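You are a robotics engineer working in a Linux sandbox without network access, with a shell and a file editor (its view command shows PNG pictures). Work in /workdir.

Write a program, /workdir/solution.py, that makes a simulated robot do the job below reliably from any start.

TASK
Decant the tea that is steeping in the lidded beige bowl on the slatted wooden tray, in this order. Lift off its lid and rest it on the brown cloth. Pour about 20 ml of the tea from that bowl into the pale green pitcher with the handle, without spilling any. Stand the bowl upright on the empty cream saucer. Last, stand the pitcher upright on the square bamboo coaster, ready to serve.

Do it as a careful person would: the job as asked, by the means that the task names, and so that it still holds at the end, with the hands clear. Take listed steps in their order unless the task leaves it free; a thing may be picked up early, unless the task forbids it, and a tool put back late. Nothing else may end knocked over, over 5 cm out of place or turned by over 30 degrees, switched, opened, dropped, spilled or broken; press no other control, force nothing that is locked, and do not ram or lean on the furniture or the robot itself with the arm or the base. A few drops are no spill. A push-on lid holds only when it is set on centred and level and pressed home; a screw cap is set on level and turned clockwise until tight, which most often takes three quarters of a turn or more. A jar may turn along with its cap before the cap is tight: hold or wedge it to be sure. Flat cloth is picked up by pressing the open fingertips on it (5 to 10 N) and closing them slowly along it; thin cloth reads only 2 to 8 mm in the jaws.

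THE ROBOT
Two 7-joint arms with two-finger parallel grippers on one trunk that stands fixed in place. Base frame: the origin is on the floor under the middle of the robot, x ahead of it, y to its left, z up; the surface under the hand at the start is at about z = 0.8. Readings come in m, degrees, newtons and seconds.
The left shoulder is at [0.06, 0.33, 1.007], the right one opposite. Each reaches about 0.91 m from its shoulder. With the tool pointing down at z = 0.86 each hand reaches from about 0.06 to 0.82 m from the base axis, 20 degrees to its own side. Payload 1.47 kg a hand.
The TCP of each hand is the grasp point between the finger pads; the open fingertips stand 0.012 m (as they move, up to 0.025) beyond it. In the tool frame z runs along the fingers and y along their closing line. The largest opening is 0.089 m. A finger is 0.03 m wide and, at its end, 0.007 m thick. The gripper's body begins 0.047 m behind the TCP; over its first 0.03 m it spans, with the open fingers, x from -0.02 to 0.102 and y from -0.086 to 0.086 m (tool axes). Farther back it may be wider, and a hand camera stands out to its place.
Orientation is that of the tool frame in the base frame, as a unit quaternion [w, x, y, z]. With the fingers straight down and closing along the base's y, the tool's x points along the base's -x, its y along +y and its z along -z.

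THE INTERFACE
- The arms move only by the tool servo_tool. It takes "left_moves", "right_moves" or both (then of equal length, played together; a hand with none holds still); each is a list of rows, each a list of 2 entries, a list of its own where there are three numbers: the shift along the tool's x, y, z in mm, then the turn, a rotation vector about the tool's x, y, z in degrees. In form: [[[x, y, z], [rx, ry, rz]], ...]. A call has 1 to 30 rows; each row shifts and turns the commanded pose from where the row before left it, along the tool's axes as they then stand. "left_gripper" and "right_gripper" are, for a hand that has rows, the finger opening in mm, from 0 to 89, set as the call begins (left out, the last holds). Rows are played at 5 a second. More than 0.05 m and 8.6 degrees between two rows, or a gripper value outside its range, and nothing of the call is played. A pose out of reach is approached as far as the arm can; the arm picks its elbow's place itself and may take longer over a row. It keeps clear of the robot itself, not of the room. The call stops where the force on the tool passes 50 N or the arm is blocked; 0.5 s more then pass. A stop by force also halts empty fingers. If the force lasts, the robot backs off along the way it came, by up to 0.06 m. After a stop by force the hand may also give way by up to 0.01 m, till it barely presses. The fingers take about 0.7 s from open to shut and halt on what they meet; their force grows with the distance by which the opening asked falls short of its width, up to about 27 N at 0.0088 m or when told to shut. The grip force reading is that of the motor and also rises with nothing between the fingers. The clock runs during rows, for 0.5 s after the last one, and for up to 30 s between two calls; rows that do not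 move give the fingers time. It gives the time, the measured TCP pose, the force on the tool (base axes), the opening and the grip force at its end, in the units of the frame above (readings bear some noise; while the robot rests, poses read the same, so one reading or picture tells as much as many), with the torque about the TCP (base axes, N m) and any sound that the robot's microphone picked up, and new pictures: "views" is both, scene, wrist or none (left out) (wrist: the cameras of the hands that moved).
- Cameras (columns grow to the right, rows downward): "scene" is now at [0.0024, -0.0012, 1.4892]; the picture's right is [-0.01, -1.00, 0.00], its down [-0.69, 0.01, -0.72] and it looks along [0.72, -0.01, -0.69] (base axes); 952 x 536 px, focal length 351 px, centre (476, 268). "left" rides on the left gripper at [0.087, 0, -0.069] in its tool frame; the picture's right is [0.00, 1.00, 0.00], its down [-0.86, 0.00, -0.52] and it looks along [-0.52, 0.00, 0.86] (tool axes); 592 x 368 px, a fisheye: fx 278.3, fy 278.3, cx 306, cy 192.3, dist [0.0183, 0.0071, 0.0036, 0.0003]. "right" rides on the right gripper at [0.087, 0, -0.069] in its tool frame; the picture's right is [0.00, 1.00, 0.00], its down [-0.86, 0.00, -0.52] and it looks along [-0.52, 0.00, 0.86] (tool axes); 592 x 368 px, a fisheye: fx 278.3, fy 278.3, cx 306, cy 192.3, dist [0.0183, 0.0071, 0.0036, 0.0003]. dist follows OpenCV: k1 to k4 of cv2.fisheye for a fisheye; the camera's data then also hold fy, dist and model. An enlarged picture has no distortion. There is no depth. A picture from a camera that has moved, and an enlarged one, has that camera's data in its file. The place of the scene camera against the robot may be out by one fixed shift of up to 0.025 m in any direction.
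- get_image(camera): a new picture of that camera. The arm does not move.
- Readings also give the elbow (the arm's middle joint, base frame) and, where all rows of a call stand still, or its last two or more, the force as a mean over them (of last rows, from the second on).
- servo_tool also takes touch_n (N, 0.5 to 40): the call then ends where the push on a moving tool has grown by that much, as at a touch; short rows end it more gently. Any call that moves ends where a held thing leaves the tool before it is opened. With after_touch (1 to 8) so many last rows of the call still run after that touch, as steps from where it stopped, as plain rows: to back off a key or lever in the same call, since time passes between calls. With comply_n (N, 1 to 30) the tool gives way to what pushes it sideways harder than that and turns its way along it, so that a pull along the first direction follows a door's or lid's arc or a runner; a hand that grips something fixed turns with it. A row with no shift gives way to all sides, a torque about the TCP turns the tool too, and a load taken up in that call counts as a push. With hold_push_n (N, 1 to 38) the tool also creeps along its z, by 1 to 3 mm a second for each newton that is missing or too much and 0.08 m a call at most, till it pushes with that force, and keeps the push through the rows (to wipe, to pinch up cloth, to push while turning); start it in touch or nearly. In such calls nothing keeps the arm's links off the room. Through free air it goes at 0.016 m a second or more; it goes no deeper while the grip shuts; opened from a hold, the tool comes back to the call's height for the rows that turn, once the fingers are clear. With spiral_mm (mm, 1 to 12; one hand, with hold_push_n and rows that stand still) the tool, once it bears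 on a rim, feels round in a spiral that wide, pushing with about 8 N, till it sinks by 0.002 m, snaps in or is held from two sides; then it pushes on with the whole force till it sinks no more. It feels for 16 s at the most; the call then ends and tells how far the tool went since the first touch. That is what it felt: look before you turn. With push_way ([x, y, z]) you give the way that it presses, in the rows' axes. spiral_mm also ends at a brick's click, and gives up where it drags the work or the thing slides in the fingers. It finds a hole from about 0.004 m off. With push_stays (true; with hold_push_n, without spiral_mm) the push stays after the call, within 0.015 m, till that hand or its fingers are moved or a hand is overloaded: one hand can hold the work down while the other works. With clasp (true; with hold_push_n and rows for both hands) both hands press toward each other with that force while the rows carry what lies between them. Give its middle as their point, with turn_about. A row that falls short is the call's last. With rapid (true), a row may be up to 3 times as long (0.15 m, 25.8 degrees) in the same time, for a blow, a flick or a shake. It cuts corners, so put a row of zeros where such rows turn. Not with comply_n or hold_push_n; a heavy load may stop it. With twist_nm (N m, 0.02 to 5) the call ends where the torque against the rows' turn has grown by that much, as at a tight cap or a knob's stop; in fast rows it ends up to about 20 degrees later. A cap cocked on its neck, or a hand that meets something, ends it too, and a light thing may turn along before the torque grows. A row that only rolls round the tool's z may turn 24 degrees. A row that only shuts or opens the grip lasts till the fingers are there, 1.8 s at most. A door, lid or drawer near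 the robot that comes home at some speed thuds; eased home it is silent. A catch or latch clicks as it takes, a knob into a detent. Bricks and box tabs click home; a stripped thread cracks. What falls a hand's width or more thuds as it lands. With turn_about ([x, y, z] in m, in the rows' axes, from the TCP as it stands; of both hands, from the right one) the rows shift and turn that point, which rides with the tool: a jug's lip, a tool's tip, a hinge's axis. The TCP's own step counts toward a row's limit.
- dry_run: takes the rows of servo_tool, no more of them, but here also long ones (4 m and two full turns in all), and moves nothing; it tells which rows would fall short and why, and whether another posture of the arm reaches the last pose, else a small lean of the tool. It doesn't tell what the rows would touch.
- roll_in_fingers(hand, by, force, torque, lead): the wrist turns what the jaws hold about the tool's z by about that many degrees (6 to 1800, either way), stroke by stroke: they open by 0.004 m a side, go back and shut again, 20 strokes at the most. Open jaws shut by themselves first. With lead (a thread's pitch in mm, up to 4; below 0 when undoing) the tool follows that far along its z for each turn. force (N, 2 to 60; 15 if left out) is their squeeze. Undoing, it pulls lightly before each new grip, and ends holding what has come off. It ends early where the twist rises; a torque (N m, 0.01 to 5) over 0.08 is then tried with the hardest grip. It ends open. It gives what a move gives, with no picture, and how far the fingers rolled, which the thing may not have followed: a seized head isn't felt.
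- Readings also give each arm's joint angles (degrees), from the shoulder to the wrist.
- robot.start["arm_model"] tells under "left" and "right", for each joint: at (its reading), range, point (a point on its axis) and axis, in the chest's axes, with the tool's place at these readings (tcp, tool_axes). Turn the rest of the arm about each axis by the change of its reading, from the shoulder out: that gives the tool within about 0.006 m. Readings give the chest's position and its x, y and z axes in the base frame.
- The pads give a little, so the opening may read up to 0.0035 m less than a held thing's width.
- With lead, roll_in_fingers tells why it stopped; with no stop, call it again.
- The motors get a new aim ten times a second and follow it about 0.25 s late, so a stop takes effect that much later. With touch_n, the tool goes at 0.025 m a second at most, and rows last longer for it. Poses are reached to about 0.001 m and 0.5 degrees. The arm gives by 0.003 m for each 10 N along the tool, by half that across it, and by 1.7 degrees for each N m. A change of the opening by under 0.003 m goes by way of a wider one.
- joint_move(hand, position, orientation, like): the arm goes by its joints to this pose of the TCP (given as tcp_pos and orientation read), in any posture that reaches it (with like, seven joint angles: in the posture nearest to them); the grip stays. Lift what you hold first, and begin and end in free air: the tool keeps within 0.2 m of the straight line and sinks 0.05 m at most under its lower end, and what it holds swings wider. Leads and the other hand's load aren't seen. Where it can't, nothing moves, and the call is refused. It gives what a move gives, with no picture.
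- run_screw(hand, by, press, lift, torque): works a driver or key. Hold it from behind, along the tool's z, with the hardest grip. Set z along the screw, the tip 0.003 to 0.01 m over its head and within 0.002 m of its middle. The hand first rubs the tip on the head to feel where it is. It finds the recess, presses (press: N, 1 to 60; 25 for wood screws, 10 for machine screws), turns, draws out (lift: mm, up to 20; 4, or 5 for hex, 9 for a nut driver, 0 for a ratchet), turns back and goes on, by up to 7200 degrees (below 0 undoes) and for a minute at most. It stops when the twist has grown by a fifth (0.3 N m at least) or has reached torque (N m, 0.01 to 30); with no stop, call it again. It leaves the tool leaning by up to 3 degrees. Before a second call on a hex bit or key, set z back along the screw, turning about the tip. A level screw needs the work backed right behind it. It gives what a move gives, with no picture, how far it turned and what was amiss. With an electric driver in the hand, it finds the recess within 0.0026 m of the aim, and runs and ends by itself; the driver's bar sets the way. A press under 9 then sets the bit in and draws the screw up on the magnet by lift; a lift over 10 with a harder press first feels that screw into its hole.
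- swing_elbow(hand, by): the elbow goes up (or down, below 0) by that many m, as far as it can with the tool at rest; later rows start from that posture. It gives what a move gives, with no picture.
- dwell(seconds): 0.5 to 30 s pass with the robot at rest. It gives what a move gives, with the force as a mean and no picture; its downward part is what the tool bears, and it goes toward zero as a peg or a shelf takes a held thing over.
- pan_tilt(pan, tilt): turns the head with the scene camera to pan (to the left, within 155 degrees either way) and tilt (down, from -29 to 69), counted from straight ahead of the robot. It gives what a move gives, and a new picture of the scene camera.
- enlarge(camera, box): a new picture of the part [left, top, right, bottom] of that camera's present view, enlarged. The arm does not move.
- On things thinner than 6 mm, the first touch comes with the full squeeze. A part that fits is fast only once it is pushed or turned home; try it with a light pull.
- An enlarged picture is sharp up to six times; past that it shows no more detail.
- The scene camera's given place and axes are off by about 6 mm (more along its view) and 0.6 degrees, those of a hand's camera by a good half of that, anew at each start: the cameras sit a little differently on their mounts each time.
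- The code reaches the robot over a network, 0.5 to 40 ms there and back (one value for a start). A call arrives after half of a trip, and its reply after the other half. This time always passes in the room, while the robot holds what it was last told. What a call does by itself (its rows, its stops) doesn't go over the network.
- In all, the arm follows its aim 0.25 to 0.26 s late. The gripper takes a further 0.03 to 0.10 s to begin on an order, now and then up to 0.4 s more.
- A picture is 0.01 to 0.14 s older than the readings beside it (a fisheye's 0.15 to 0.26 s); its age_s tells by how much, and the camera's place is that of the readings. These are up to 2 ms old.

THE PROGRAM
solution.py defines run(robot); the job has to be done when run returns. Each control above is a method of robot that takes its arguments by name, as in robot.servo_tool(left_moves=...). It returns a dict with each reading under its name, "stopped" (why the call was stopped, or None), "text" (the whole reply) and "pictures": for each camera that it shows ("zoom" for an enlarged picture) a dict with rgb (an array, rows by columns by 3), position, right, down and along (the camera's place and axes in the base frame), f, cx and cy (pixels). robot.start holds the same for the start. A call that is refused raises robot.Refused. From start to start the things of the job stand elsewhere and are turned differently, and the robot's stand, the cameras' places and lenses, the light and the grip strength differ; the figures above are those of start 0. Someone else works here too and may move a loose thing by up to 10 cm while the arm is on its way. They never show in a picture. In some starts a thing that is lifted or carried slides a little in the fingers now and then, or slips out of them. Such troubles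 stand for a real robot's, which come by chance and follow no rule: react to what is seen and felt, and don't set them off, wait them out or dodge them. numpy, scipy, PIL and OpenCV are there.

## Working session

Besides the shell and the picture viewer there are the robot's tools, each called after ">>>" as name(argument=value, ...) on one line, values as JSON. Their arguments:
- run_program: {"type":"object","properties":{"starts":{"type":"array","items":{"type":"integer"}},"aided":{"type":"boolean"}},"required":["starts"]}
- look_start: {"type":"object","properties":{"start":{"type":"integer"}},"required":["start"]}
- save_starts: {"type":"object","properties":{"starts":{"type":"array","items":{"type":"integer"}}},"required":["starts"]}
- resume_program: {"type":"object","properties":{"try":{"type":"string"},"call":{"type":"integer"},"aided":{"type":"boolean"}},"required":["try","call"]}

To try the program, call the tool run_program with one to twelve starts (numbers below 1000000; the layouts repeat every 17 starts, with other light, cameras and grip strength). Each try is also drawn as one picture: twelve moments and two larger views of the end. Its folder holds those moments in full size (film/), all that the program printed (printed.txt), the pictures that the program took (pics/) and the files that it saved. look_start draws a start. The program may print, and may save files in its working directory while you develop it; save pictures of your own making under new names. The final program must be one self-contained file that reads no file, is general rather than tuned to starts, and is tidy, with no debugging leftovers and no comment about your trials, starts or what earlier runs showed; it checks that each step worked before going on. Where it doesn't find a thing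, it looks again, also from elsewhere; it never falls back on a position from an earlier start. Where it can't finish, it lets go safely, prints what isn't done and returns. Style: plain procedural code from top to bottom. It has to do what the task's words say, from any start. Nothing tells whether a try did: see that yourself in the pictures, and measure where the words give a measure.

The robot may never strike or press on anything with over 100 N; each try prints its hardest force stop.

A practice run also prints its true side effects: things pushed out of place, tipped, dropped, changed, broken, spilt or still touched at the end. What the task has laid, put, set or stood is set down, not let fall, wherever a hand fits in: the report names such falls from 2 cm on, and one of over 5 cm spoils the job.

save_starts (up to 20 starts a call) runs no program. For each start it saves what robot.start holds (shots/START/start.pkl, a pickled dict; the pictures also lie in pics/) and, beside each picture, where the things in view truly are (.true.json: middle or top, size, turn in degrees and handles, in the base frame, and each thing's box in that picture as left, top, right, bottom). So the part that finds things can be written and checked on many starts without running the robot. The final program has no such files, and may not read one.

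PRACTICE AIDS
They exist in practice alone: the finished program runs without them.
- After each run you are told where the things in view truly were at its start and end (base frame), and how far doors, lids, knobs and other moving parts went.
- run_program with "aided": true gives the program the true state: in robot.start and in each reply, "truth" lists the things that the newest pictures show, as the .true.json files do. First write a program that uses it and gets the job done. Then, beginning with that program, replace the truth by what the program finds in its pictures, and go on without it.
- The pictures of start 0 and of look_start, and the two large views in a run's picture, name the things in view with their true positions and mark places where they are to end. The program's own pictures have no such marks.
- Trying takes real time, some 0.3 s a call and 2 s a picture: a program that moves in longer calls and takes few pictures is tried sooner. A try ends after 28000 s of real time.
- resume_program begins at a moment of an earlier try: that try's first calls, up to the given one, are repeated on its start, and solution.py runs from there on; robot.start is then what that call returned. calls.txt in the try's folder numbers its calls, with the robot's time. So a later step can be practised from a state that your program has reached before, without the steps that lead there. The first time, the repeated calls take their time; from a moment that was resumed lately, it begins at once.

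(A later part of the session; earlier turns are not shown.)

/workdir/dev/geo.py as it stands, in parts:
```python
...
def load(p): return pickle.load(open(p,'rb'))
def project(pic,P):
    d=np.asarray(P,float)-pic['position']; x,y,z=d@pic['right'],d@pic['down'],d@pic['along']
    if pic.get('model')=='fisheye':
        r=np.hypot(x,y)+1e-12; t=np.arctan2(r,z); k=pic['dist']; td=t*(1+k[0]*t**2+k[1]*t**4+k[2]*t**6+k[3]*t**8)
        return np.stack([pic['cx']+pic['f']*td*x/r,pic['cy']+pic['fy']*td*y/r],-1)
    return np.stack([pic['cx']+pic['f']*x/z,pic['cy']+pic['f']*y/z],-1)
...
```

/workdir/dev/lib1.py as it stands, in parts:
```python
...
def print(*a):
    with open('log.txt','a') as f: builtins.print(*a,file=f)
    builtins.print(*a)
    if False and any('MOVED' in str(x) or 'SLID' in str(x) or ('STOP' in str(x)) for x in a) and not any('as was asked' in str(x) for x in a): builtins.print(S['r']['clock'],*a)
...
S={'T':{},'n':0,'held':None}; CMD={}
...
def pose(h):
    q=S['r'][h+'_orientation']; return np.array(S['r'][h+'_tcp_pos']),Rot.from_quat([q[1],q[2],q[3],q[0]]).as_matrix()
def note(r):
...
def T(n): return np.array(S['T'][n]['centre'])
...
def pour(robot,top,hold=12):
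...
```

>>> resume_program(try="004_start0", call=37, aided=true)

```text
start 0: the program ran to its end; ended at 101 s after 35 calls; force stops 0; side effects: spilled 18 ml or g; spilled 18 ml, and the words allow no drop; something was spilt; picture: runs/012_start0/film.png
truly, at the start (base frame, m): gaiwan lid middle [0.674, -0.177, 0.909], turned -90.0 degrees; tea cloth middle [0.563, 0.282, 0.803]; gaiwan bowl middle [0.674, -0.177, 0.878], turned -90.0 degrees; tea pitcher middle [0.37, -0.004, 0.837], turned 112.0 degrees; gaiwan saucer middle [0.756, -0.153, 0.857], turned -90.0 degrees; bamboo coaster middle [0.407, -0.232, 0.804], turned 33.0 degrees; tea cup middle [0.61, -0.005, 0.866], turned -90.0 degrees; third tassel lock tip middle [0.536, -0.176, 0.842], turned to 0.1 degrees (shut -80.0, open 80.0); second tassel lock tip middle [0.537, -0.169, 0.843], turned to 0.1 degrees (shut -80.0, open 80.0); fourth tassel lock tip middle [0.538, -0.184, 0.842], turned to 0.0 degrees (shut -80.0, open 80.0); fifth tassel lock tip middle [0.538, -0.191, 0.84], turned to 0.0 degrees (shut -80.0, open 80.0); first tassel lock tip middle [0.535, -0.161, 0.841], turned to 1.1 degrees (shut -80.0, open 80.0); fourth tassel lock middle [0.568, -0.187, 0.858], turned to -0.1 degrees (shut -80.0, open 80.0); third tassel lock middle [0.568, -0.182, 0.858], turned to -0.1 degrees (shut -80.0, open 80.0); fifth tassel lock middle [0.568, -0.191, 0.857], turned to -0.1 degrees (shut -80.0, open 80.0); second tassel lock middle [0.569, -0.178, 0.858], turned to -0.1 degrees (shut -80.0, open 80.0)
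truly, at the end (base frame, m): gaiwan lid middle [0.563, 0.282, 0.816], turned -59.0 degrees; tea cloth middle [0.563, 0.282, 0.803]; gaiwan bowl middle [0.757, -0.152, 0.882], turned -98.0 degrees; tea pitcher middle [0.37, -0.004, 0.837], turned 112.0 degrees; gaiwan saucer middle [0.756, -0.153, 0.857], turned -90.0 degrees; bamboo coaster middle [0.407, -0.232, 0.804], turned 33.0 degrees; charm knot middle [0.706, -0.237, 0.852], turned to -0.0 degrees (shut -70.0, open 70.0); charm loop middle [0.737, -0.255, 0.851], turned to -0.1 degrees (shut -100.0, open 100.0); sixth charm coin middle [0.679, -0.223, 0.851], turned to -0.0 degrees (shut -25.0, open 25.0); fifth charm coin middle [0.665, -0.218, 0.852], turned to -0.0 degrees (shut -25.0, open 25.0); fourth charm coin middle [0.651, -0.214, 0.852], turned to 0.0 degrees (shut -25.0, open 25.0); coin charm middle [0.639, -0.207, 0.853], turned -90.0 degrees; second charm coin middle [0.625, -0.202, 0.852], turned to -0.0 degrees (shut -25.0, open 25.0); first charm coin middle [0.613, -0.195, 0.852], turned to -0.0 degrees (shut -25.0, open 25.0); slatted tray grid middle [0.701, -0.098, 0.846], turned -90.0 degrees; tassel middle [0.595, -0.189, 0.858], turned to 0.2 degrees (shut -70.0, open 70.0)
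truly, parts that move: third tassel lock tip turns from -80 (shut) to 80 (open) degrees: 0.1 at the start, 0.1 to 0.2 on the way, 0.2 at the end; second tassel lock tip turns from -80 (shut) to 80 (open) degrees: 0.1 at the start, 0.1 to 0.2 on the way, 0.2 at the end; fourth tassel lock tip turns from -80 (shut) to 80 (open) degrees: 0 at the start, 0 to 0 on the way, -0 at the end; fifth tassel lock tip turns from -80 (shut) to 80 (open) degrees: 0 at the start, 0 to 0 on the way, -0 at the end; first tassel lock tip turns from -80 (shut) to 80 (open) degrees: 1.1 at the start, 1.1 to 1.3 on the way, 1.3 at the end; fourth tassel lock turns from -80 (shut) to 80 (open) degrees: -0.1 at the start, -0.3 to -0.1 on the way, -0.3 at the end; third tassel lock turns from -80 (shut) to 80 (open) degrees: -0.1 at the start, -0.3 to -0.1 on the way, -0.3 at the end; fifth tassel lock turns from -80 (shut) to 80 (open) degrees: -0.1 at the start, -0.3 to -0.1 on the way, -0.3 at the end
.18   0.928] err [ 0.1 -0.4 -0.6] 0.1 [-19, -36, 29, 158, 61, 55, -101] [-0.1, -0.08, -1.4] 0.0738 24.4 
      held gaiwan bowl [ 5. -0. 13.] 32 -89.0
      held gaiwan bowl [ 5. -0. 13.] 32 -89.0
75.2 pour r [ 0.38  -0.174  0.927] err [ 0.7 -0.7 -0.4] 0.2 [-26, -35, 43, 149, 43, 58, -80] [-0.02, -0.05, -1.18] 0.0738 24.9 
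      held gaiwan bowl [ 5.  0. 13.] 52 -82.0
      held gaiwan bowl [ 5.  0. 13.] 52 -82.0
77.7 back r [ 0.378 -0.18   0.928] err [ 0.1 -1.1 -0.6] 0.3 [-19, -36, 28, 158, 61, 55, -101] [0.04, -0.19, -1.15] 0.0738 24.5 
      held gaiwan bowl [ 5. -0. 13.] 32 -89.0
81.6 poured r [ 0.354 -0.246  0.968] err [ 0.1 -1.1 -0.9] 0.2 [-25, -33, -3, 164, 66, 78, -130] [-0.05, -0.1, -1.13] 0.0738 24.5 
      held gaiwan bowl [ 5. -0. 14.] 0 -92.0
      held gaiwan bowl [ 5. -0. 14.] 0 -92.0
      held gaiwan bowl [ 5. -0. 14.] 0 -92.0
85.8 tosaucer r [ 0.698 -0.273  0.968] err [-0.4  0.1 -0.9] 0.2 [-15, 27, 3, 100, 76, 64, -121] [0.3, -0.6, -1.0] 0.0738 24.4 
      held gaiwan bowl [ 5. -0. 13.] 0 -98.0
88.5 nearsaucer r [ 0.697 -0.276  0.971] err [ 0.3 -0.7 -0. ] 0.2 [-2, 24, -4, 92, 43, 58, -91] [-0.4, -0.6, -0.6] 0.0738 25.1 
      held gaiwan bowl [ 5. -0. 14.] 30 -95.0
      held gaiwan bowl [ 5. -0. 14.] 30 -95.0
91.1 oversaucer r [ 0.75  -0.165  0.943] err [ 0.1 -0.4  0.2] 0.1 [-8, 36, 11, 90, 78, 51, -117] [0.2, -0.1, -0.8] 0.0738 24.9 
      held gaiwan bowl [ 5.  0. 14.] 0 -98.0
93.4 atsaucer r [ 0.75  -0.165  0.893] err [-0.7 -0.9 -0.3] 0.1 [-8, 41, 12, 90, 80, 50, -123] [0.1, 0.6, -1.0] 0.0738 24.5 
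      held gaiwan bowl [ 5.  0. 13.] 0 -98.0
      held gaiwan bowl [ 5.  0. 13.] 0 -98.0
96.2 down r [ 0.75  -0.165  0.875] err [ 0.3 -0.3  8.2] 0.1 [-8, 42, 12, 89, 81, 50, -124] [0.4, 0.3, -0.8] 0.0738 24.8 
      held gaiwan bowl [ 5.  0. 14.] 0 -98.0
   STOP stopped in row 11 (right hand): the force on the tool changed by as much as was asked; the commanded pose now 
      held gaiwan bowl [ 5.  0. 14.] 0 -98.0
97.8 open r [ 0.751 -0.165  0.883] err [-0.1  0.1  0. ] 0.2 [-8, 42, 12, 89, 81, 50, -124] [-0.04, 0.17, -0.19] 0.0854 0.1 
100.8 back r [ 0.723 -0.223  0.912] err [-0.3 -0.1  1.2] 0.0 [-14, 35, 10, 97, 79, 56, -124] [0.4, 0.0, 0.7] 0.0854 0.0 
{'name': 'gaiwan bowl', 'centre': [0.757, -0.152, 0.882], 'size': [0.092, 0.092, 0.057], 'yaw': -98.0, 'tilt': 0, 'foot_top_z': [0.854, 0.911]} {'name': 'gaiwan saucer', 'centre': [0.756, -0.153, 0.857], 'size': [0.103, 0.103, 0.014], 'yaw': -90.0, 'tilt': 0, 'foot_top_z': [0.85, 0.864]}
```

```bash
cd /workdir && cat runs/012_start0/calls.txt | tail -38 | tr '\n' ';'; ls runs/012_start0/*.pkl; python3 - <<'E'
import sys; sys.path.insert(0,'dev')
from geo import *
import glob
ims=[]
for n in ['atbowl','bowlheldz','nearz','pouredz','pour','nearsaucer','down_z','open_z','bowldone']:
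    im=load(glob.glob('runs/012_start0/*_%s.pkl'%n)[0])['rgb']; c=np.zeros((500,592,3),np.uint8); im=cv2.resize(im,(592,im.shape[0]*592//im.shape[1])); im=im[-500:] if n[-2:]!='_z' and n[-1]=='z' else im; c[:min(500,im.shape[0])]=im[:500]; ims.append(c)
cv2.imwrite('dev/m.png',np.vstack([np.hstack(ims[i:i+3]) for i in (0,3,6)])[:,:,::-1])
E
```

```text
35 47.0 s servo_tool;36 47.0 s get_image;37 47.3 s enlarge;38 47.4 s get_image;39 48.3 s servo_tool;40 49.6 s joint_move;41 51.5 s servo_tool;42 51.5 s get_image;43 54.9 s servo_tool;44 54.9 s get_image;45 56.4 s servo_tool;46 57.7 s servo_tool;47 61.1 s servo_tool;48 61.1 s get_image;49 61.1 s enlarge;50 65.8 s servo_tool;51 65.8 s get_image;52 65.8 s enlarge;53 69.0 s servo_tool;54 69.0 s get_image;55 75.2 s servo_tool;56 75.2 s get_image;57 77.7 s servo_tool;58 81.6 s servo_tool;59 81.7 s get_image;60 81.7 s enlarge;61 85.8 s servo_tool;62 88.5 s servo_tool;63 88.6 s get_image;64 91.1 s servo_tool;65 93.4 s servo_tool;66 93.4 s get_image;67 96.2 s servo_tool;68 96.3 s enlarge;69 97.8 s servo_tool;70 97.8 s enlarge;71 100.8 s servo_tool;72 100.8 s get_image;runs/012_start0/01_s.pkl
runs/012_start0/02_beforebowl.pkl
runs/012_start0/03_atbowl.pkl
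runs/012_start0/04_bowlheld.pkl
runs/012_start0/05_bowlheldz.pkl
runs/012_start0/06_near.pkl
runs/012_start0/07_nearz.pkl
runs/012_start0/08_ready.pkl
runs/012_start0/09_pour.pkl
runs/012_start0/10_poured.pkl
runs/012_start0/11_pouredz.pkl
runs/012_start0/12_nearsaucer.pkl
runs/012_start0/13_atsaucer_s.pkl
runs/012_start0/14_down_z.pkl
runs/012_start0/15_open_z.pkl
runs/012_start0/16_bowldone.pkl
```

View /workdir/dev/m.png

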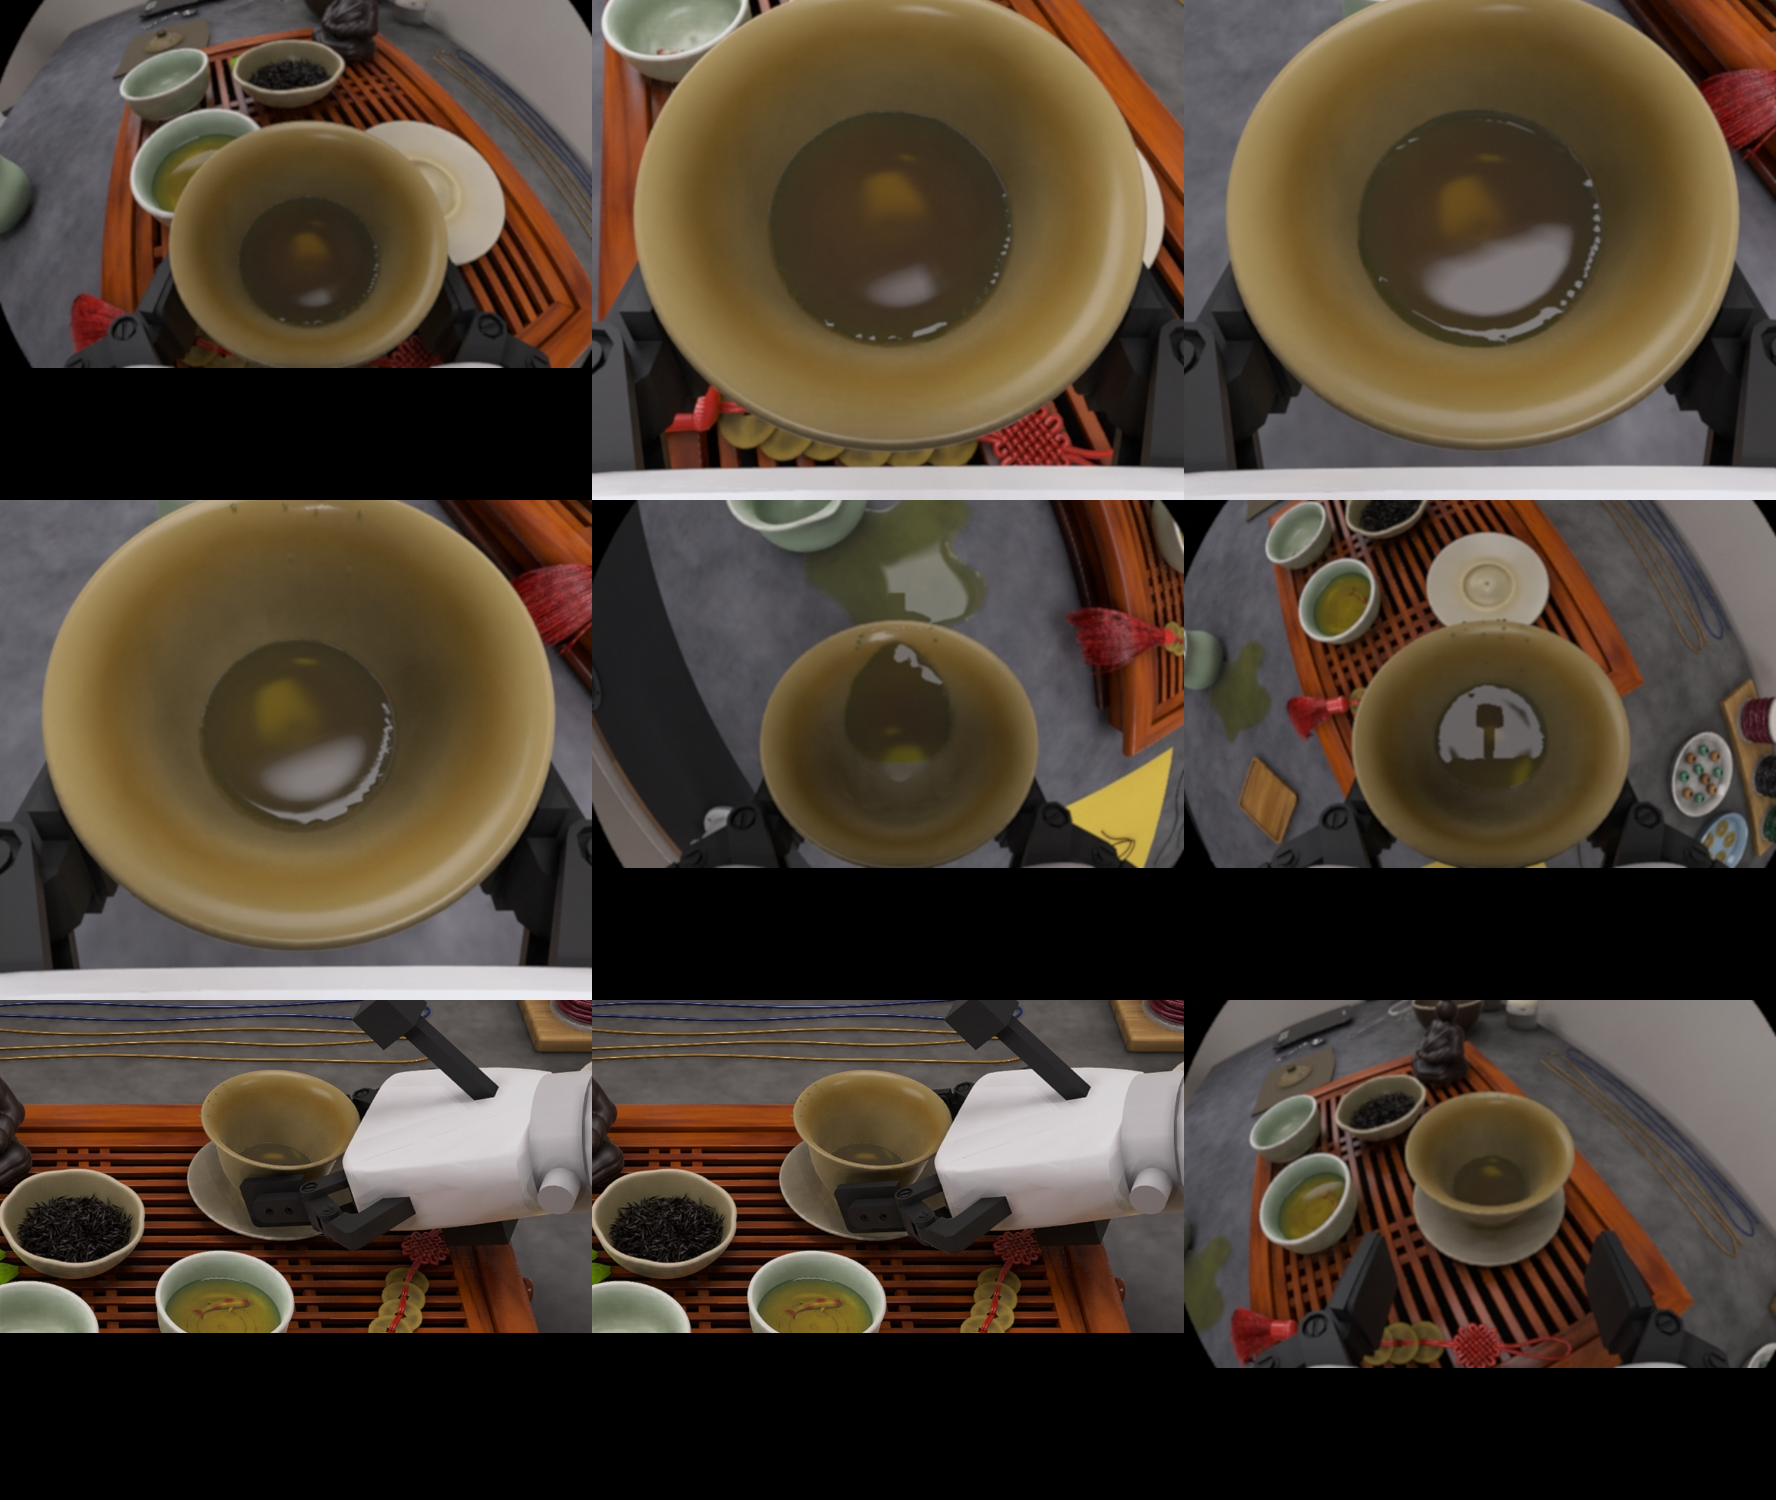

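```bash
cd /workdir && cat dev/lib1.py > solution.py; cat >> solution.py <<'E'
def run(robot):
    note(robot.start); h='right'; CMD[h]=pose(h); S['held']=None
    pour(robot,105)
E
```

```text
(no output)
```

>>> resume_program(try="012_start0", call=52)

```text
start 0: the program ran to its end; ended at 86 s after 9 calls; force stops 0; side effects: spilled 35 ml or g; spilled 35 ml, and the words allow no drop; gaiwan is still touched; something was spilt; picture: runs/013_start0/film.png
truly, at the start (base frame, m): gaiwan lid middle [0.674, -0.177, 0.909], turned -90.0 degrees; tea cloth middle [0.563, 0.282, 0.803]; gaiwan bowl middle [0.674, -0.177, 0.878], turned -90.0 degrees; tea pitcher middle [0.37, -0.004, 0.837], turned 112.0 degrees; gaiwan saucer middle [0.756, -0.153, 0.857], turned -90.0 degrees; bamboo coaster middle [0.407, -0.232, 0.804], turned 33.0 degrees; tea cup middle [0.61, -0.005, 0.866], turned -90.0 degrees; third tassel lock tip middle [0.536, -0.176, 0.842], turned to 0.1 degrees (shut -80.0, open 80.0); second tassel lock tip middle [0.537, -0.169, 0.843], turned to 0.1 degrees (shut -80.0, open 80.0); fourth tassel lock tip middle [0.538, -0.184, 0.842], turned to 0.0 degrees (shut -80.0, open 80.0); fifth tassel lock tip middle [0.538, -0.191, 0.84], turned to 0.0 degrees (shut -80.0, open 80.0); first tassel lock tip middle [0.535, -0.161, 0.841], turned to 1.1 degrees (shut -80.0, open 80.0); fourth tassel lock middle [0.568, -0.187, 0.858], turned to -0.1 degrees (shut -80.0, open 80.0); third tassel lock middle [0.568, -0.182, 0.858], turned to -0.1 degrees (shut -80.0, open 80.0); fifth tassel lock middle [0.568, -0.191, 0.857], turned to -0.1 degrees (shut -80.0, open 80.0); second tassel lock middle [0.569, -0.178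, 0.858], turned to -0.1 degrees (shut -80.0, open 80.0)
truly, at the end (base frame, m): gaiwan lid middle [0.563, 0.282, 0.816], turned -59.0 degrees; tea cloth middle [0.563, 0.282, 0.803]; gaiwan bowl middle [0.359, -0.233, 0.967], turned -92.0 degrees; tea pitcher middle [0.37, -0.004, 0.837], turned 112.0 degrees; gaiwan saucer middle [0.756, -0.153, 0.857], turned -90.0 degrees; bamboo coaster middle [0.407, -0.232, 0.804], turned 33.0 degrees; fifth tassel lock tip middle [0.538, -0.191, 0.841], turned to -0.0 degrees (shut -80.0, open 80.0); third tassel lock tip middle [0.536, -0.176, 0.842], turned to 0.2 degrees (shut -80.0, open 80.0); fourth tassel lock tip middle [0.538, -0.184, 0.842], turned to -0.0 degrees (shut -80.0, open 80.0); second tassel lock tip middle [0.537, -0.169, 0.843], turned to 0.2 degrees (shut -80.0, open 80.0); first tassel lock tip middle [0.535, -0.161, 0.841], turned to 1.3 degrees (shut -80.0, open 80.0); fifth tassel lock middle [0.568, -0.191, 0.857], turned to -0.3 degrees (shut -80.0, open 80.0); fourth tassel lock middle [0.568, -0.187, 0.858], turned to -0.3 degrees (shut -80.0, open 80.0); third tassel lock middle [0.568, -0.182, 0.858], turned to -0.3 degrees (shut -80.0, open 80.0); second tassel lock middle [0.569, -0.178, 0.858], turned to -0.3 degrees (shut -80.0, open 80.0); first tassel lock middle [0.569, -0.173, 0.857], turned to -0.3 degrees (shut -80.0, open 80.0)
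truly, parts that move: third tassel lock tip turns from -80 (shut) to 80 (open) degrees: 0.1 at the start, 0.1 to 0.2 on the way, 0.2 at the end; second tassel lock tip turns from -80 (shut) to 80 (open) degrees: 0.1 at the start, 0.1 to 0.2 on the way, 0.2 at the end; fourth tassel lock tip turns from -80 (shut) to 80 (open) degrees: 0 at the start, 0 to 0 on the way, -0 at the end; fifth tassel lock tip turns from -80 (shut) to 80 (open) degrees: 0 at the start, 0 to 0 on the way, -0 at the end; first tassel lock tip turns from -80 (shut) to 80 (open) degrees: 1.1 at the start, 1.1 to 1.3 on the way, 1.3 at the end; fourth tassel lock turns from -80 (shut) to 80 (open) degrees: -0.1 at the start, -0.3 to -0.1 on the way, -0.3 at the end; third tassel lock turns from -80 (shut) to 80 (open) degrees: -0.1 at the start, -0.3 to -0.1 on the way, -0.3 at the end; fifth tassel lock turns from -80 (shut) to 80 (open) degrees: -0.1 at the start, -0.3 to -0.1 on the way, -0.3 at the end
69.2 ready r [ 0.378 -0.18   0.928] err [0.  0.  0.1] 0.4 [-19, -36, 29, 158, 61, 56, -101] [0.08, -0.04, -1.3] 0.0742 24.8 
75.8 pour r [ 0.396 -0.13   0.96 ] err [-0.5 -0.7  0.4] 0.2 [-76, -35, 104, 104, 6, 96, -49] [-0.24, -0.1, -1.21] 0.0742 24.0 
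78.1 pour r [ 0.396 -0.13   0.96 ] err [-0.5 -0.8  0.4] 0.2 [-76, -35, 104, 104, 6, 96, -49] [0.07, 0.02, -1.16] 0.0742 24.4 
82.1 back r [ 0.378 -0.18   0.928] err [0.2 0.  0.5] 0.3 [-15, -35, 25, 158, 59, 53, -99] [0.16, 0.21, -0.81] 0.0742 24.4 
86.0 poured r [ 0.354 -0.246  0.968] err [-0.1 -0.4  0.9] 0.3 [-19, -34, -8, 165, 65, 76, -129] [0.0, 0.04, -1.1] 0.0742 24.0
```

```bash
cd /workdir && sed -i 's/pour(robot,105)$/pour(robot,56)/' solution.py && tail -2 solution.py
```

```text
    note(robot.start); h='right'; CMD[h]=pose(h); S['held']=None
    pour(robot,56)
```

>>> resume_program(try="012_start0", call=52)

```text
start 0: the program ran to its end; ended at 83 s after 9 calls; force stops 0; side effects: spilled 24 ml or g; spilled 24 ml, and the words allow no drop; gaiwan is still touched; something was spilt; picture: runs/014_start0/film.png
truly, at the start (base frame, m): gaiwan lid middle [0.674, -0.177, 0.909], turned -90.0 degrees; tea cloth middle [0.563, 0.282, 0.803]; gaiwan bowl middle [0.674, -0.177, 0.878], turned -90.0 degrees; tea pitcher middle [0.37, -0.004, 0.837], turned 112.0 degrees; gaiwan saucer middle [0.756, -0.153, 0.857], turned -90.0 degrees; bamboo coaster middle [0.407, -0.232, 0.804], turned 33.0 degrees; tea cup middle [0.61, -0.005, 0.866], turned -90.0 degrees; third tassel lock tip middle [0.536, -0.176, 0.842], turned to 0.1 degrees (shut -80.0, open 80.0); second tassel lock tip middle [0.537, -0.169, 0.843], turned to 0.1 degrees (shut -80.0, open 80.0); fourth tassel lock tip middle [0.538, -0.184, 0.842], turned to 0.0 degrees (shut -80.0, open 80.0); fifth tassel lock tip middle [0.538, -0.191, 0.84], turned to 0.0 degrees (shut -80.0, open 80.0); first tassel lock tip middle [0.535, -0.161, 0.841], turned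 to 1.1 degrees (shut -80.0, open 80.0); fourth tassel lock middle [0.568, -0.187, 0.858], turned to -0.1 degrees (shut -80.0, open 80.0); third tassel lock middle [0.568, -0.182, 0.858], turned to -0.1 degrees (shut -80.0, open 80.0); fifth tassel lock middle [0.568, -0.191, 0.857], turned to -0.1 degrees (shut -80.0, open 80.0); second tassel lock middle [0.569, -0.178, 0.858], turned to -0.1 degrees (shut -80.0, open 80.0)
truly, at the end (base frame, m): gaiwan lid middle [0.563, 0.282, 0.816], turned -59.0 degrees; tea cloth middle [0.563, 0.282, 0.803]; gaiwan bowl middle [0.36, -0.233, 0.966], turned -91.0 degrees; tea pitcher middle [0.37, -0.004, 0.837], turned 112.0 degrees; gaiwan saucer middle [0.756, -0.153, 0.857], turned -90.0 degrees; bamboo coaster middle [0.407, -0.232, 0.804], turned 33.0 degrees; fifth tassel lock tip middle [0.538, -0.191, 0.841], turned to -0.0 degrees (shut -80.0, open 80.0); third tassel lock tip middle [0.536, -0.176, 0.842], turned to 0.2 degrees (shut -80.0, open 80.0); fourth tassel lock tip middle [0.538, -0.184, 0.842], turned to -0.0 degrees (shut -80.0, open 80.0); second tassel lock tip middle [0.537, -0.169, 0.843], turned to 0.2 degrees (shut -80.0, open 80.0); first tassel lock tip middle [0.535, -0.161, 0.841], turned to 1.3 degrees (shut -80.0, open 80.0); fifth tassel lock middle [0.568, -0.191, 0.857], turned to -0.3 degrees (shut -80.0, open 80.0); fourth tassel lock middle [0.568, -0.187, 0.858], turned to -0.3 degrees (shut -80.0, open 80.0); third tassel lock middle [0.568, -0.182, 0.858], turned to -0.3 degrees (shut -80.0, open 80.0); second tassel lock middle [0.569, -0.178, 0.858], turned to -0.3 degrees (shut -80.0, open 80.0); first tassel lock middle [0.569, -0.173, 0.857], turned to -0.3 degrees (shut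 -80.0, open 80.0)
truly, parts that move: third tassel lock tip turns from -80 (shut) to 80 (open) degrees: 0.1 at the start, 0.1 to 0.2 on the way, 0.2 at the end; second tassel lock tip turns from -80 (shut) to 80 (open) degrees: 0.1 at the start, 0.1 to 0.2 on the way, 0.2 at the end; fourth tassel lock tip turns from -80 (shut) to 80 (open) degrees: 0 at the start, 0 to 0 on the way, -0 at the end; fifth tassel lock tip turns from -80 (shut) to 80 (open) degrees: 0 at the start, 0 to 0 on the way, -0 at the end; first tassel lock tip turns from -80 (shut) to 80 (open) degrees: 1.1 at the start, 1.1 to 1.3 on the way, 1.3 at the end; fourth tassel lock turns from -80 (shut) to 80 (open) degrees: -0.1 at the start, -0.3 to -0.1 on the way, -0.3 at the end; third tassel lock turns from -80 (shut) to 80 (open) degrees: -0.1 at the start, -0.3 to -0.1 on the way, -0.3 at the end; fifth tassel lock turns from -80 (shut) to 80 (open) degrees: -0.1 at the start, -0.3 to -0.1 on the way, -0.3 at the end
69.2 ready r [ 0.378 -0.18   0.928] err [-0.3  0.  -0.1] 0.2 [-19, -36, 29, 158, 61, 56, -101] [0.01, 0.2, -1.27] 0.0741 24.9 
75.8 pour r [ 0.381 -0.172  0.93 ] err [ 0.1 -0.7 -0.1] 0.3 [-28, -35, 46, 146, 38, 60, -76] [0.06, -0.02, -1.03] 0.0741 24.2 
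76.7 pour r [ 0.381 -0.172  0.93 ] err [ 0.1 -0.7 -0.1] 0.3 [-28, -35, 46, 146, 38, 60, -76] [0.15, 0.05, -1.07] 0.0741 24.8 
79.3 back r [ 0.378 -0.18   0.928] err [ 0.2 -0.6  0.3] 0.5 [-18, -36, 28, 158, 60, 55, -100] [-0.01, -0.08, -1.3] 0.0741 24.8 
83.2 poured r [ 0.354 -0.246  0.968] err [ 0.7 -0.5 -0.4] 0.6 [-24, -33, -3, 164, 66, 78, -130] [-0.17, -0.21, -1.23] 0.0741 24.6
```

```bash
cd /workdir && sed -i 's/pour(robot,56)$/pour(robot,47)/' solution.py && tail -2 solution.py
```

```text
    note(robot.start); h='right'; CMD[h]=pose(h); S['held']=None
    pour(robot,47)
```

>>> resume_program(try="012_start0", call=52)

```text
start 0: the program ran to its end; ended at 81 s after 8 calls; force stops 0; side effects: spilled 14 ml or g; spilled 14 ml, and the words allow no drop; gaiwan is still touched; something was spilt; picture: runs/015_start0/film.png
truly, at the start (base frame, m): gaiwan lid middle [0.674, -0.177, 0.909], turned -90.0 degrees; tea cloth middle [0.563, 0.282, 0.803]; gaiwan bowl middle [0.674, -0.177, 0.878], turned -90.0 degrees; tea pitcher middle [0.37, -0.004, 0.837], turned 112.0 degrees; gaiwan saucer middle [0.756, -0.153, 0.857], turned -90.0 degrees; bamboo coaster middle [0.407, -0.232, 0.804], turned 33.0 degrees; tea cup middle [0.61, -0.005, 0.866], turned -90.0 degrees; third tassel lock tip middle [0.536, -0.176, 0.842], turned to 0.1 degrees (shut -80.0, open 80.0); second tassel lock tip middle [0.537, -0.169, 0.843], turned to 0.1 degrees (shut -80.0, open 80.0); fourth tassel lock tip middle [0.538, -0.184, 0.842], turned to 0.0 degrees (shut -80.0, open 80.0); fifth tassel lock tip middle [0.538, -0.191, 0.84], turned to 0.0 degrees (shut -80.0, open 80.0); first tassel lock tip middle [0.535, -0.161, 0.841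], turned to 1.1 degrees (shut -80.0, open 80.0); fourth tassel lock middle [0.568, -0.187, 0.858], turned to -0.1 degrees (shut -80.0, open 80.0); third tassel lock middle [0.568, -0.182, 0.858], turned to -0.1 degrees (shut -80.0, open 80.0); fifth tassel lock middle [0.568, -0.191, 0.857], turned to -0.1 degrees (shut -80.0, open 80.0); second tassel lock middle [0.569, -0.178, 0.858], turned to -0.1 degrees (shut -80.0, open 80.0)
truly, at the end (base frame, m): gaiwan lid middle [0.563, 0.282, 0.816], turned -59.0 degrees; tea cloth middle [0.563, 0.282, 0.803]; gaiwan bowl middle [0.359, -0.233, 0.967], turned -92.0 degrees; tea pitcher middle [0.37, -0.004, 0.837], turned 112.0 degrees; gaiwan saucer middle [0.756, -0.153, 0.857], turned -90.0 degrees; bamboo coaster middle [0.407, -0.232, 0.804], turned 33.0 degrees; fifth tassel lock tip middle [0.538, -0.191, 0.841], turned to -0.0 degrees (shut -80.0, open 80.0); third tassel lock tip middle [0.536, -0.176, 0.842], turned to 0.2 degrees (shut -80.0, open 80.0); fourth tassel lock tip middle [0.538, -0.184, 0.842], turned to -0.0 degrees (shut -80.0, open 80.0); second tassel lock tip middle [0.537, -0.169, 0.843], turned to 0.2 degrees (shut -80.0, open 80.0); first tassel lock tip middle [0.535, -0.161, 0.841], turned to 1.3 degrees (shut -80.0, open 80.0); fifth tassel lock middle [0.568, -0.191, 0.857], turned to -0.3 degrees (shut -80.0, open 80.0); fourth tassel lock middle [0.568, -0.187, 0.858], turned to -0.3 degrees (shut -80.0, open 80.0); third tassel lock middle [0.568, -0.182, 0.858], turned to -0.3 degrees (shut -80.0, open 80.0); second tassel lock middle [0.569, -0.178, 0.858], turned to -0.3 degrees (shut -80.0, open 80.0); first tassel lock middle [0.569, -0.173, 0.857], turned to -0.3 degrees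 (shut -80.0, open 80.0)
truly, parts that move: third tassel lock tip turns from -80 (shut) to 80 (open) degrees: 0.1 at the start, 0.1 to 0.2 on the way, 0.2 at the end; second tassel lock tip turns from -80 (shut) to 80 (open) degrees: 0.1 at the start, 0.1 to 0.2 on the way, 0.2 at the end; fourth tassel lock tip turns from -80 (shut) to 80 (open) degrees: 0 at the start, 0 to 0 on the way, -0 at the end; fifth tassel lock tip turns from -80 (shut) to 80 (open) degrees: 0 at the start, 0 to 0 on the way, -0 at the end; first tassel lock tip turns from -80 (shut) to 80 (open) degrees: 1.1 at the start, 1.1 to 1.3 on the way, 1.3 at the end; fourth tassel lock turns from -80 (shut) to 80 (open) degrees: -0.1 at the start, -0.3 to -0.1 on the way, -0.3 at the end; third tassel lock turns from -80 (shut) to 80 (open) degrees: -0.1 at the start, -0.3 to -0.1 on the way, -0.3 at the end; fifth tassel lock turns from -80 (shut) to 80 (open) degrees: -0.1 at the start, -0.3 to -0.1 on the way, -0.3 at the end
69.2 ready r [ 0.378 -0.18   0.928] err [-0.4 -0.7  0.2] 0.3 [-19, -36, 29, 158, 61, 56, -101] [-0.02, 0.2, -1.27] 0.0741 24.9 
74.4 pour r [ 0.38  -0.176  0.926] err [-0.2 -0.6  0. ] 0.5 [-23, -35, 39, 152, 46, 56, -85] [0.04, -0.02, -1.17] 0.0741 24.3 
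76.9 back r [ 0.378 -0.18   0.928] err [-0.1 -0.4  0.3] 0.5 [-19, -36, 29, 158, 61, 56, -100] [-0.06, 0.27, -1.06] 0.0741 24.5 
80.9 poured r [ 0.354 -0.246  0.968] err [ 0.  -0.5  0. ] 0.5 [-24, -33, -3, 164, 66, 78, -130] [0.32, 0.22, -1.17] 0.0741 24.6
```

```bash
cd /workdir && cat > dev/t3.py <<'E'
import sys,glob; sys.path.insert(0,'dev')
from geo import *
from scipy.spatial.transform import Rotation as Rot
def toolpose(p):
    q=p['read']['right_orientation']; return np.array(p['read']['right_tcp_pos']),Rot.from_quat([q[1],q[2],q[3],q[0]]).as_matrix()
def ring(c,n,r,a):
    u=np.cross(n,[0,1,0.]); u/=np.linalg.norm(u); v=np.cross(n,u)
    return c+r*(np.cos(a)[:,None]*u+np.sin(a)[:,None]*v)
def fit(pic,make,x,ws,n=120):
    a=np.linspace(0,2*np.pi,n,endpoint=False)
    im=gaussian_filter(pic['rgb'].astype(float),(1,1,0))
    for w in ws:
        p=project(pic,make(x,a)); t=project(pic,make(x,a+.01))-p; t/=np.linalg.norm(t,axis=1,keepdims=True); nn=np.stack([t[:,1],-t[:,0]],1)
        s=np.arange(-w,w+.01,.25); q=p[:,None]+s[None,:,None]*nn[:,None]
        v=np.stack([map_coordinates(im[...,k],[q[...,1]-.5,q[...,0]-.5],order=1,mode='nearest') for k in range(3)],-1)
        g=np.linalg.norm(v[:,4:]-v[:,:-4],axis=-1); e=q[np.arange(n),g.argmax(1)+2]
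        so=least_squares(lambda x:((project(pic,make(x,a))-e)*nn).sum(1),x,loss='cauchy',f_scale=0.7,x_scale=0.001); x=so.x
    return x,np.median(abs(so.fun)),project(pic,make(x,a)),e
out=[]
for f,V,h0 in [('012_start0/*bowlheldz',35,32),('012_start0/*nearz',35,32),('015_start0/*pouredz',21,37),('012_start0/*pouredz',17,39),('014_start0/*pouredz',11,42),('009_start5/*pouredz','?',40),('010_start23/*bowlheldz','?',32),('010_start23/*pouredz','?',38),('012_start0/*bowlheld',35,32),('015_start0/*poured',21,37),('012_start0/*poured',17,39),('014_start0/*poured',11,42),('009_start5/*bowlheld','?',32)]:
    pic=load(glob.glob('runs/'+f+'.pkl')[0]); p,R=toolpose(pic); k=1 if f[-1]=='z' else .5
    c0=p+R@([0.030,0,0.002] if 'start0' in f else [0.028,0,0.009] if 'pouredz' not in f or '23' not in f else [0.037,0,0.013])
    nv=lambda x:np.array([x[3]*20,x[4]*20,1])/np.linalg.norm([x[3]*20,x[4]*20,1])
    x,m,P,e=fit(pic,lambda x,a:ring(x[:3],nv(x),0.046,a),np.r_[c0,0,0],np.array([30,14,6,4])*k)
    n=nv(x)
    y,m2,P2,e2=fit(pic,lambda y,a:ring(x[:3]-y[0]*n+[y[2],y[3],0],np.array([0,0,1.]),y[1],a) if 0 else ring(x[:3]-y[0]*n,np.array([0,0,1.]),y[1],a),np.array([h0/1000,0.030-(h0-32)*0.0004]),np.array([14,8,5,4])*k)
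    print(f,V,'rim',np.round(R.T@(x[:3]-p)*1000,1),'tilt',np.round(np.degrees(np.arcsin(n[:2])),1),round(m,2),'tea depth,r',np.round(y*1000,2),round(m2,2))
    im=pic['rgb'].copy()
    for q in np.r_[P,P2]: cv2.circle(im,(int(q[0]),int(q[1])),1,(0,255,255),-1)
    if k==1: out.append(cv2.resize(im,(450,450)))
cv2.imwrite('dev/m.png',np.vstack([np.hstack(out[:4]),np.hstack(out[4:8])])[:,:,::-1])
E
python3 dev/t3.py
```

```text
012_start0/*bowlheldz 35 rim [34.3  0.3  1.6] tilt [ 0.1 -0. ] 0.27 tea depth,r [32.51 29.51] 0.73
012_start0/*nearz 35 rim [34.4  0.7  2. ] tilt [-0.4  0. ] 0.24 tea depth,r [31.57 29.81] 0.74
015_start0/*pouredz 21 rim [34.6  0.5  1.9] tilt [0.2 0.4] 0.23 tea depth,r [35.89 25.26] 1.11
012_start0/*pouredz 17 rim [34.6  0.3  2.1] tilt [0. 0.] 0.25 tea depth,r [38.83 24.16] 0.74
014_start0/*pouredz 11 rim [34.3  0.2  1.7] tilt [0.1 0.3] 0.24 tea depth,r [44.2  22.53] 0.92
009_start5/*pouredz ? rim [30.2 -0.3  7.5] tilt [-0.3  0.3] 0.25 tea depth,r [37.82 23.53] 0.95
010_start23/*bowlheldz ? rim [28.3  0.  14. ] tilt [0.1 1.2] 0.23 tea depth,r [30.66 29.63] 1.24
010_start23/*pouredz ? rim [36.9  0.2 16.4] tilt [ 2.9 -2.9] 0.21 tea depth,r [37.07 28.26] 0.7
012_start0/*bowlheld 35 rim [34.8  0.2  2. ] tilt [0.5 0.9] 0.3 tea depth,r [32.96 29.52] 0.75
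015_start0/*poured 21 rim [35.1  0.5  2.5] tilt [0.6 1.4] 0.25 tea depth,r [36.66 25.42] 0.6
012_start0/*poured 17 rim [35.1  0.3  2.7] tilt [0.3 1.1] 0.24 tea depth,r [38.51 23.77] 0.68
014_start0/*poured 11 rim [34.8  0.2  2.3] tilt [0.6 1.2] 0.24 tea depth,r [41.06 20.77] 0.48
009_start5/*bowlheld ? rim [30.7 -0.2  7.9] tilt [0.2 4.2] 0.31 tea depth,r [29.79 29.32] 0.56
```

View /workdir/dev/m.png

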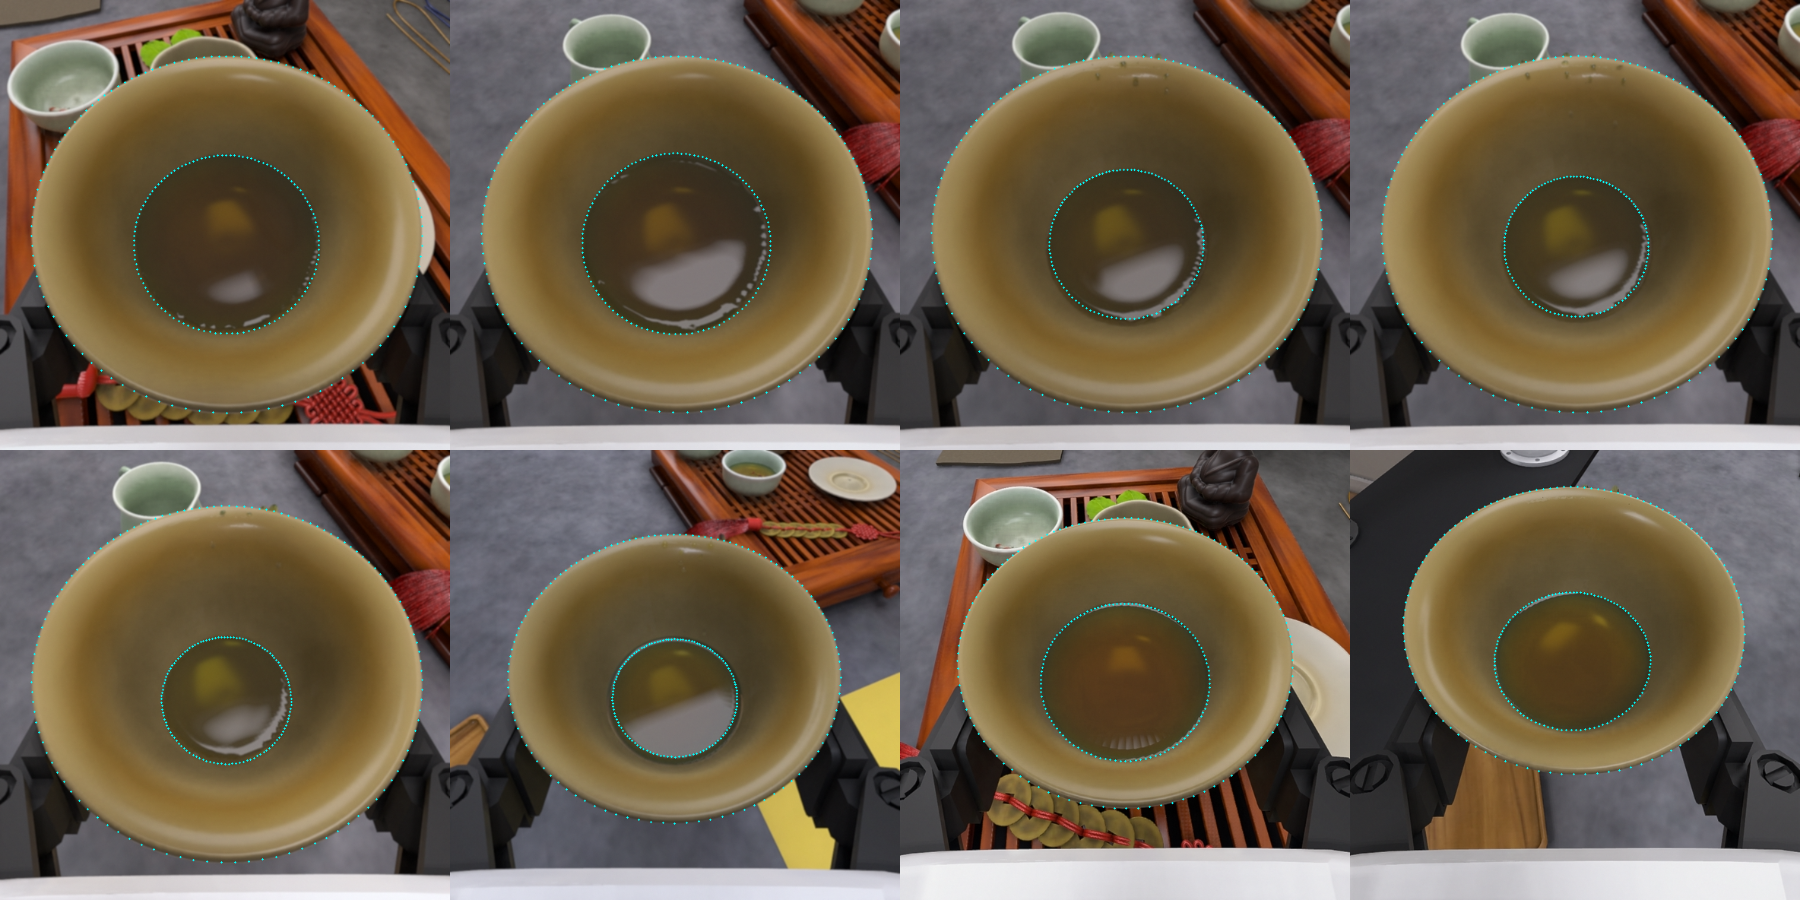

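>>> save_starts(starts=[100,101,102,103,104,105,106,107,108,109,110,111,112,113,114,115,116,117,118,119])

```text
shots/100: start.pkl, pics/000_scene.true.json, pics/000_right.true.json, pics/000_left.true.json
shots/101: start.pkl, pics/000_scene.true.json, pics/000_right.true.json, pics/000_left.true.json
shots/102: start.pkl, pics/000_scene.true.json, pics/000_right.true.json, pics/000_left.true.json
shots/103: start.pkl, pics/000_scene.true.json, pics/000_right.true.json, pics/000_left.true.json
shots/104: start.pkl, pics/000_scene.true.json, pics/000_right.true.json, pics/000_left.true.json
shots/105: start.pkl, pics/000_scene.true.json, pics/000_right.true.json, pics/000_left.true.json
shots/106: start.pkl, pics/000_scene.true.json, pics/000_right.true.json, pics/000_left.true.json
shots/107: start.pkl, pics/000_scene.true.json, pics/000_right.true.json, pics/000_left.true.json
shots/108: start.pkl, pics/000_scene.true.json, pics/000_right.true.json, pics/000_left.true.json
shots/109: start.pkl, pics/000_scene.true.json, pics/000_right.true.json, pics/000_left.true.json
shots/110: start.pkl, pics/000_scene.true.json, pics/000_right.true.json, pics/000_left.true.json
shots/111: start.pkl, pics/000_scene.true.json, pics/000_right.true.json, pics/000_left.true.json
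shots/112: start.pkl, pics/000_scene.true.json, pics/000_right.true.json, pics/000_left.true.json
shots/113: start.pkl, pics/000_scene.true.json, pics/000_right.true.json, pics/000_left.true.json
shots/114: start.pkl, pics/000_scene.true.json, pics/000_right.true.json, pics/000_left.true.json
shots/115: start.pkl, pics/000_scene.true.json, pics/000_right.true.json, pics/000_left.true.json
shots/116: start.pkl, pics/000_scene.true.json, pics/000_right.true.json, pics/000_left.true.json
shots/117: start.pkl, pics/000_scene.true.json, pics/000_right.true.json, pics/000_left.true.json
shots/118: start.pkl, pics/000_scene.true.json, pics/000_right.true.json, pics/000_left.true.json
shots/119: start.pkl, pics/000_scene.true.json, pics/000_right.true.json, pics/000_left.true.json
```

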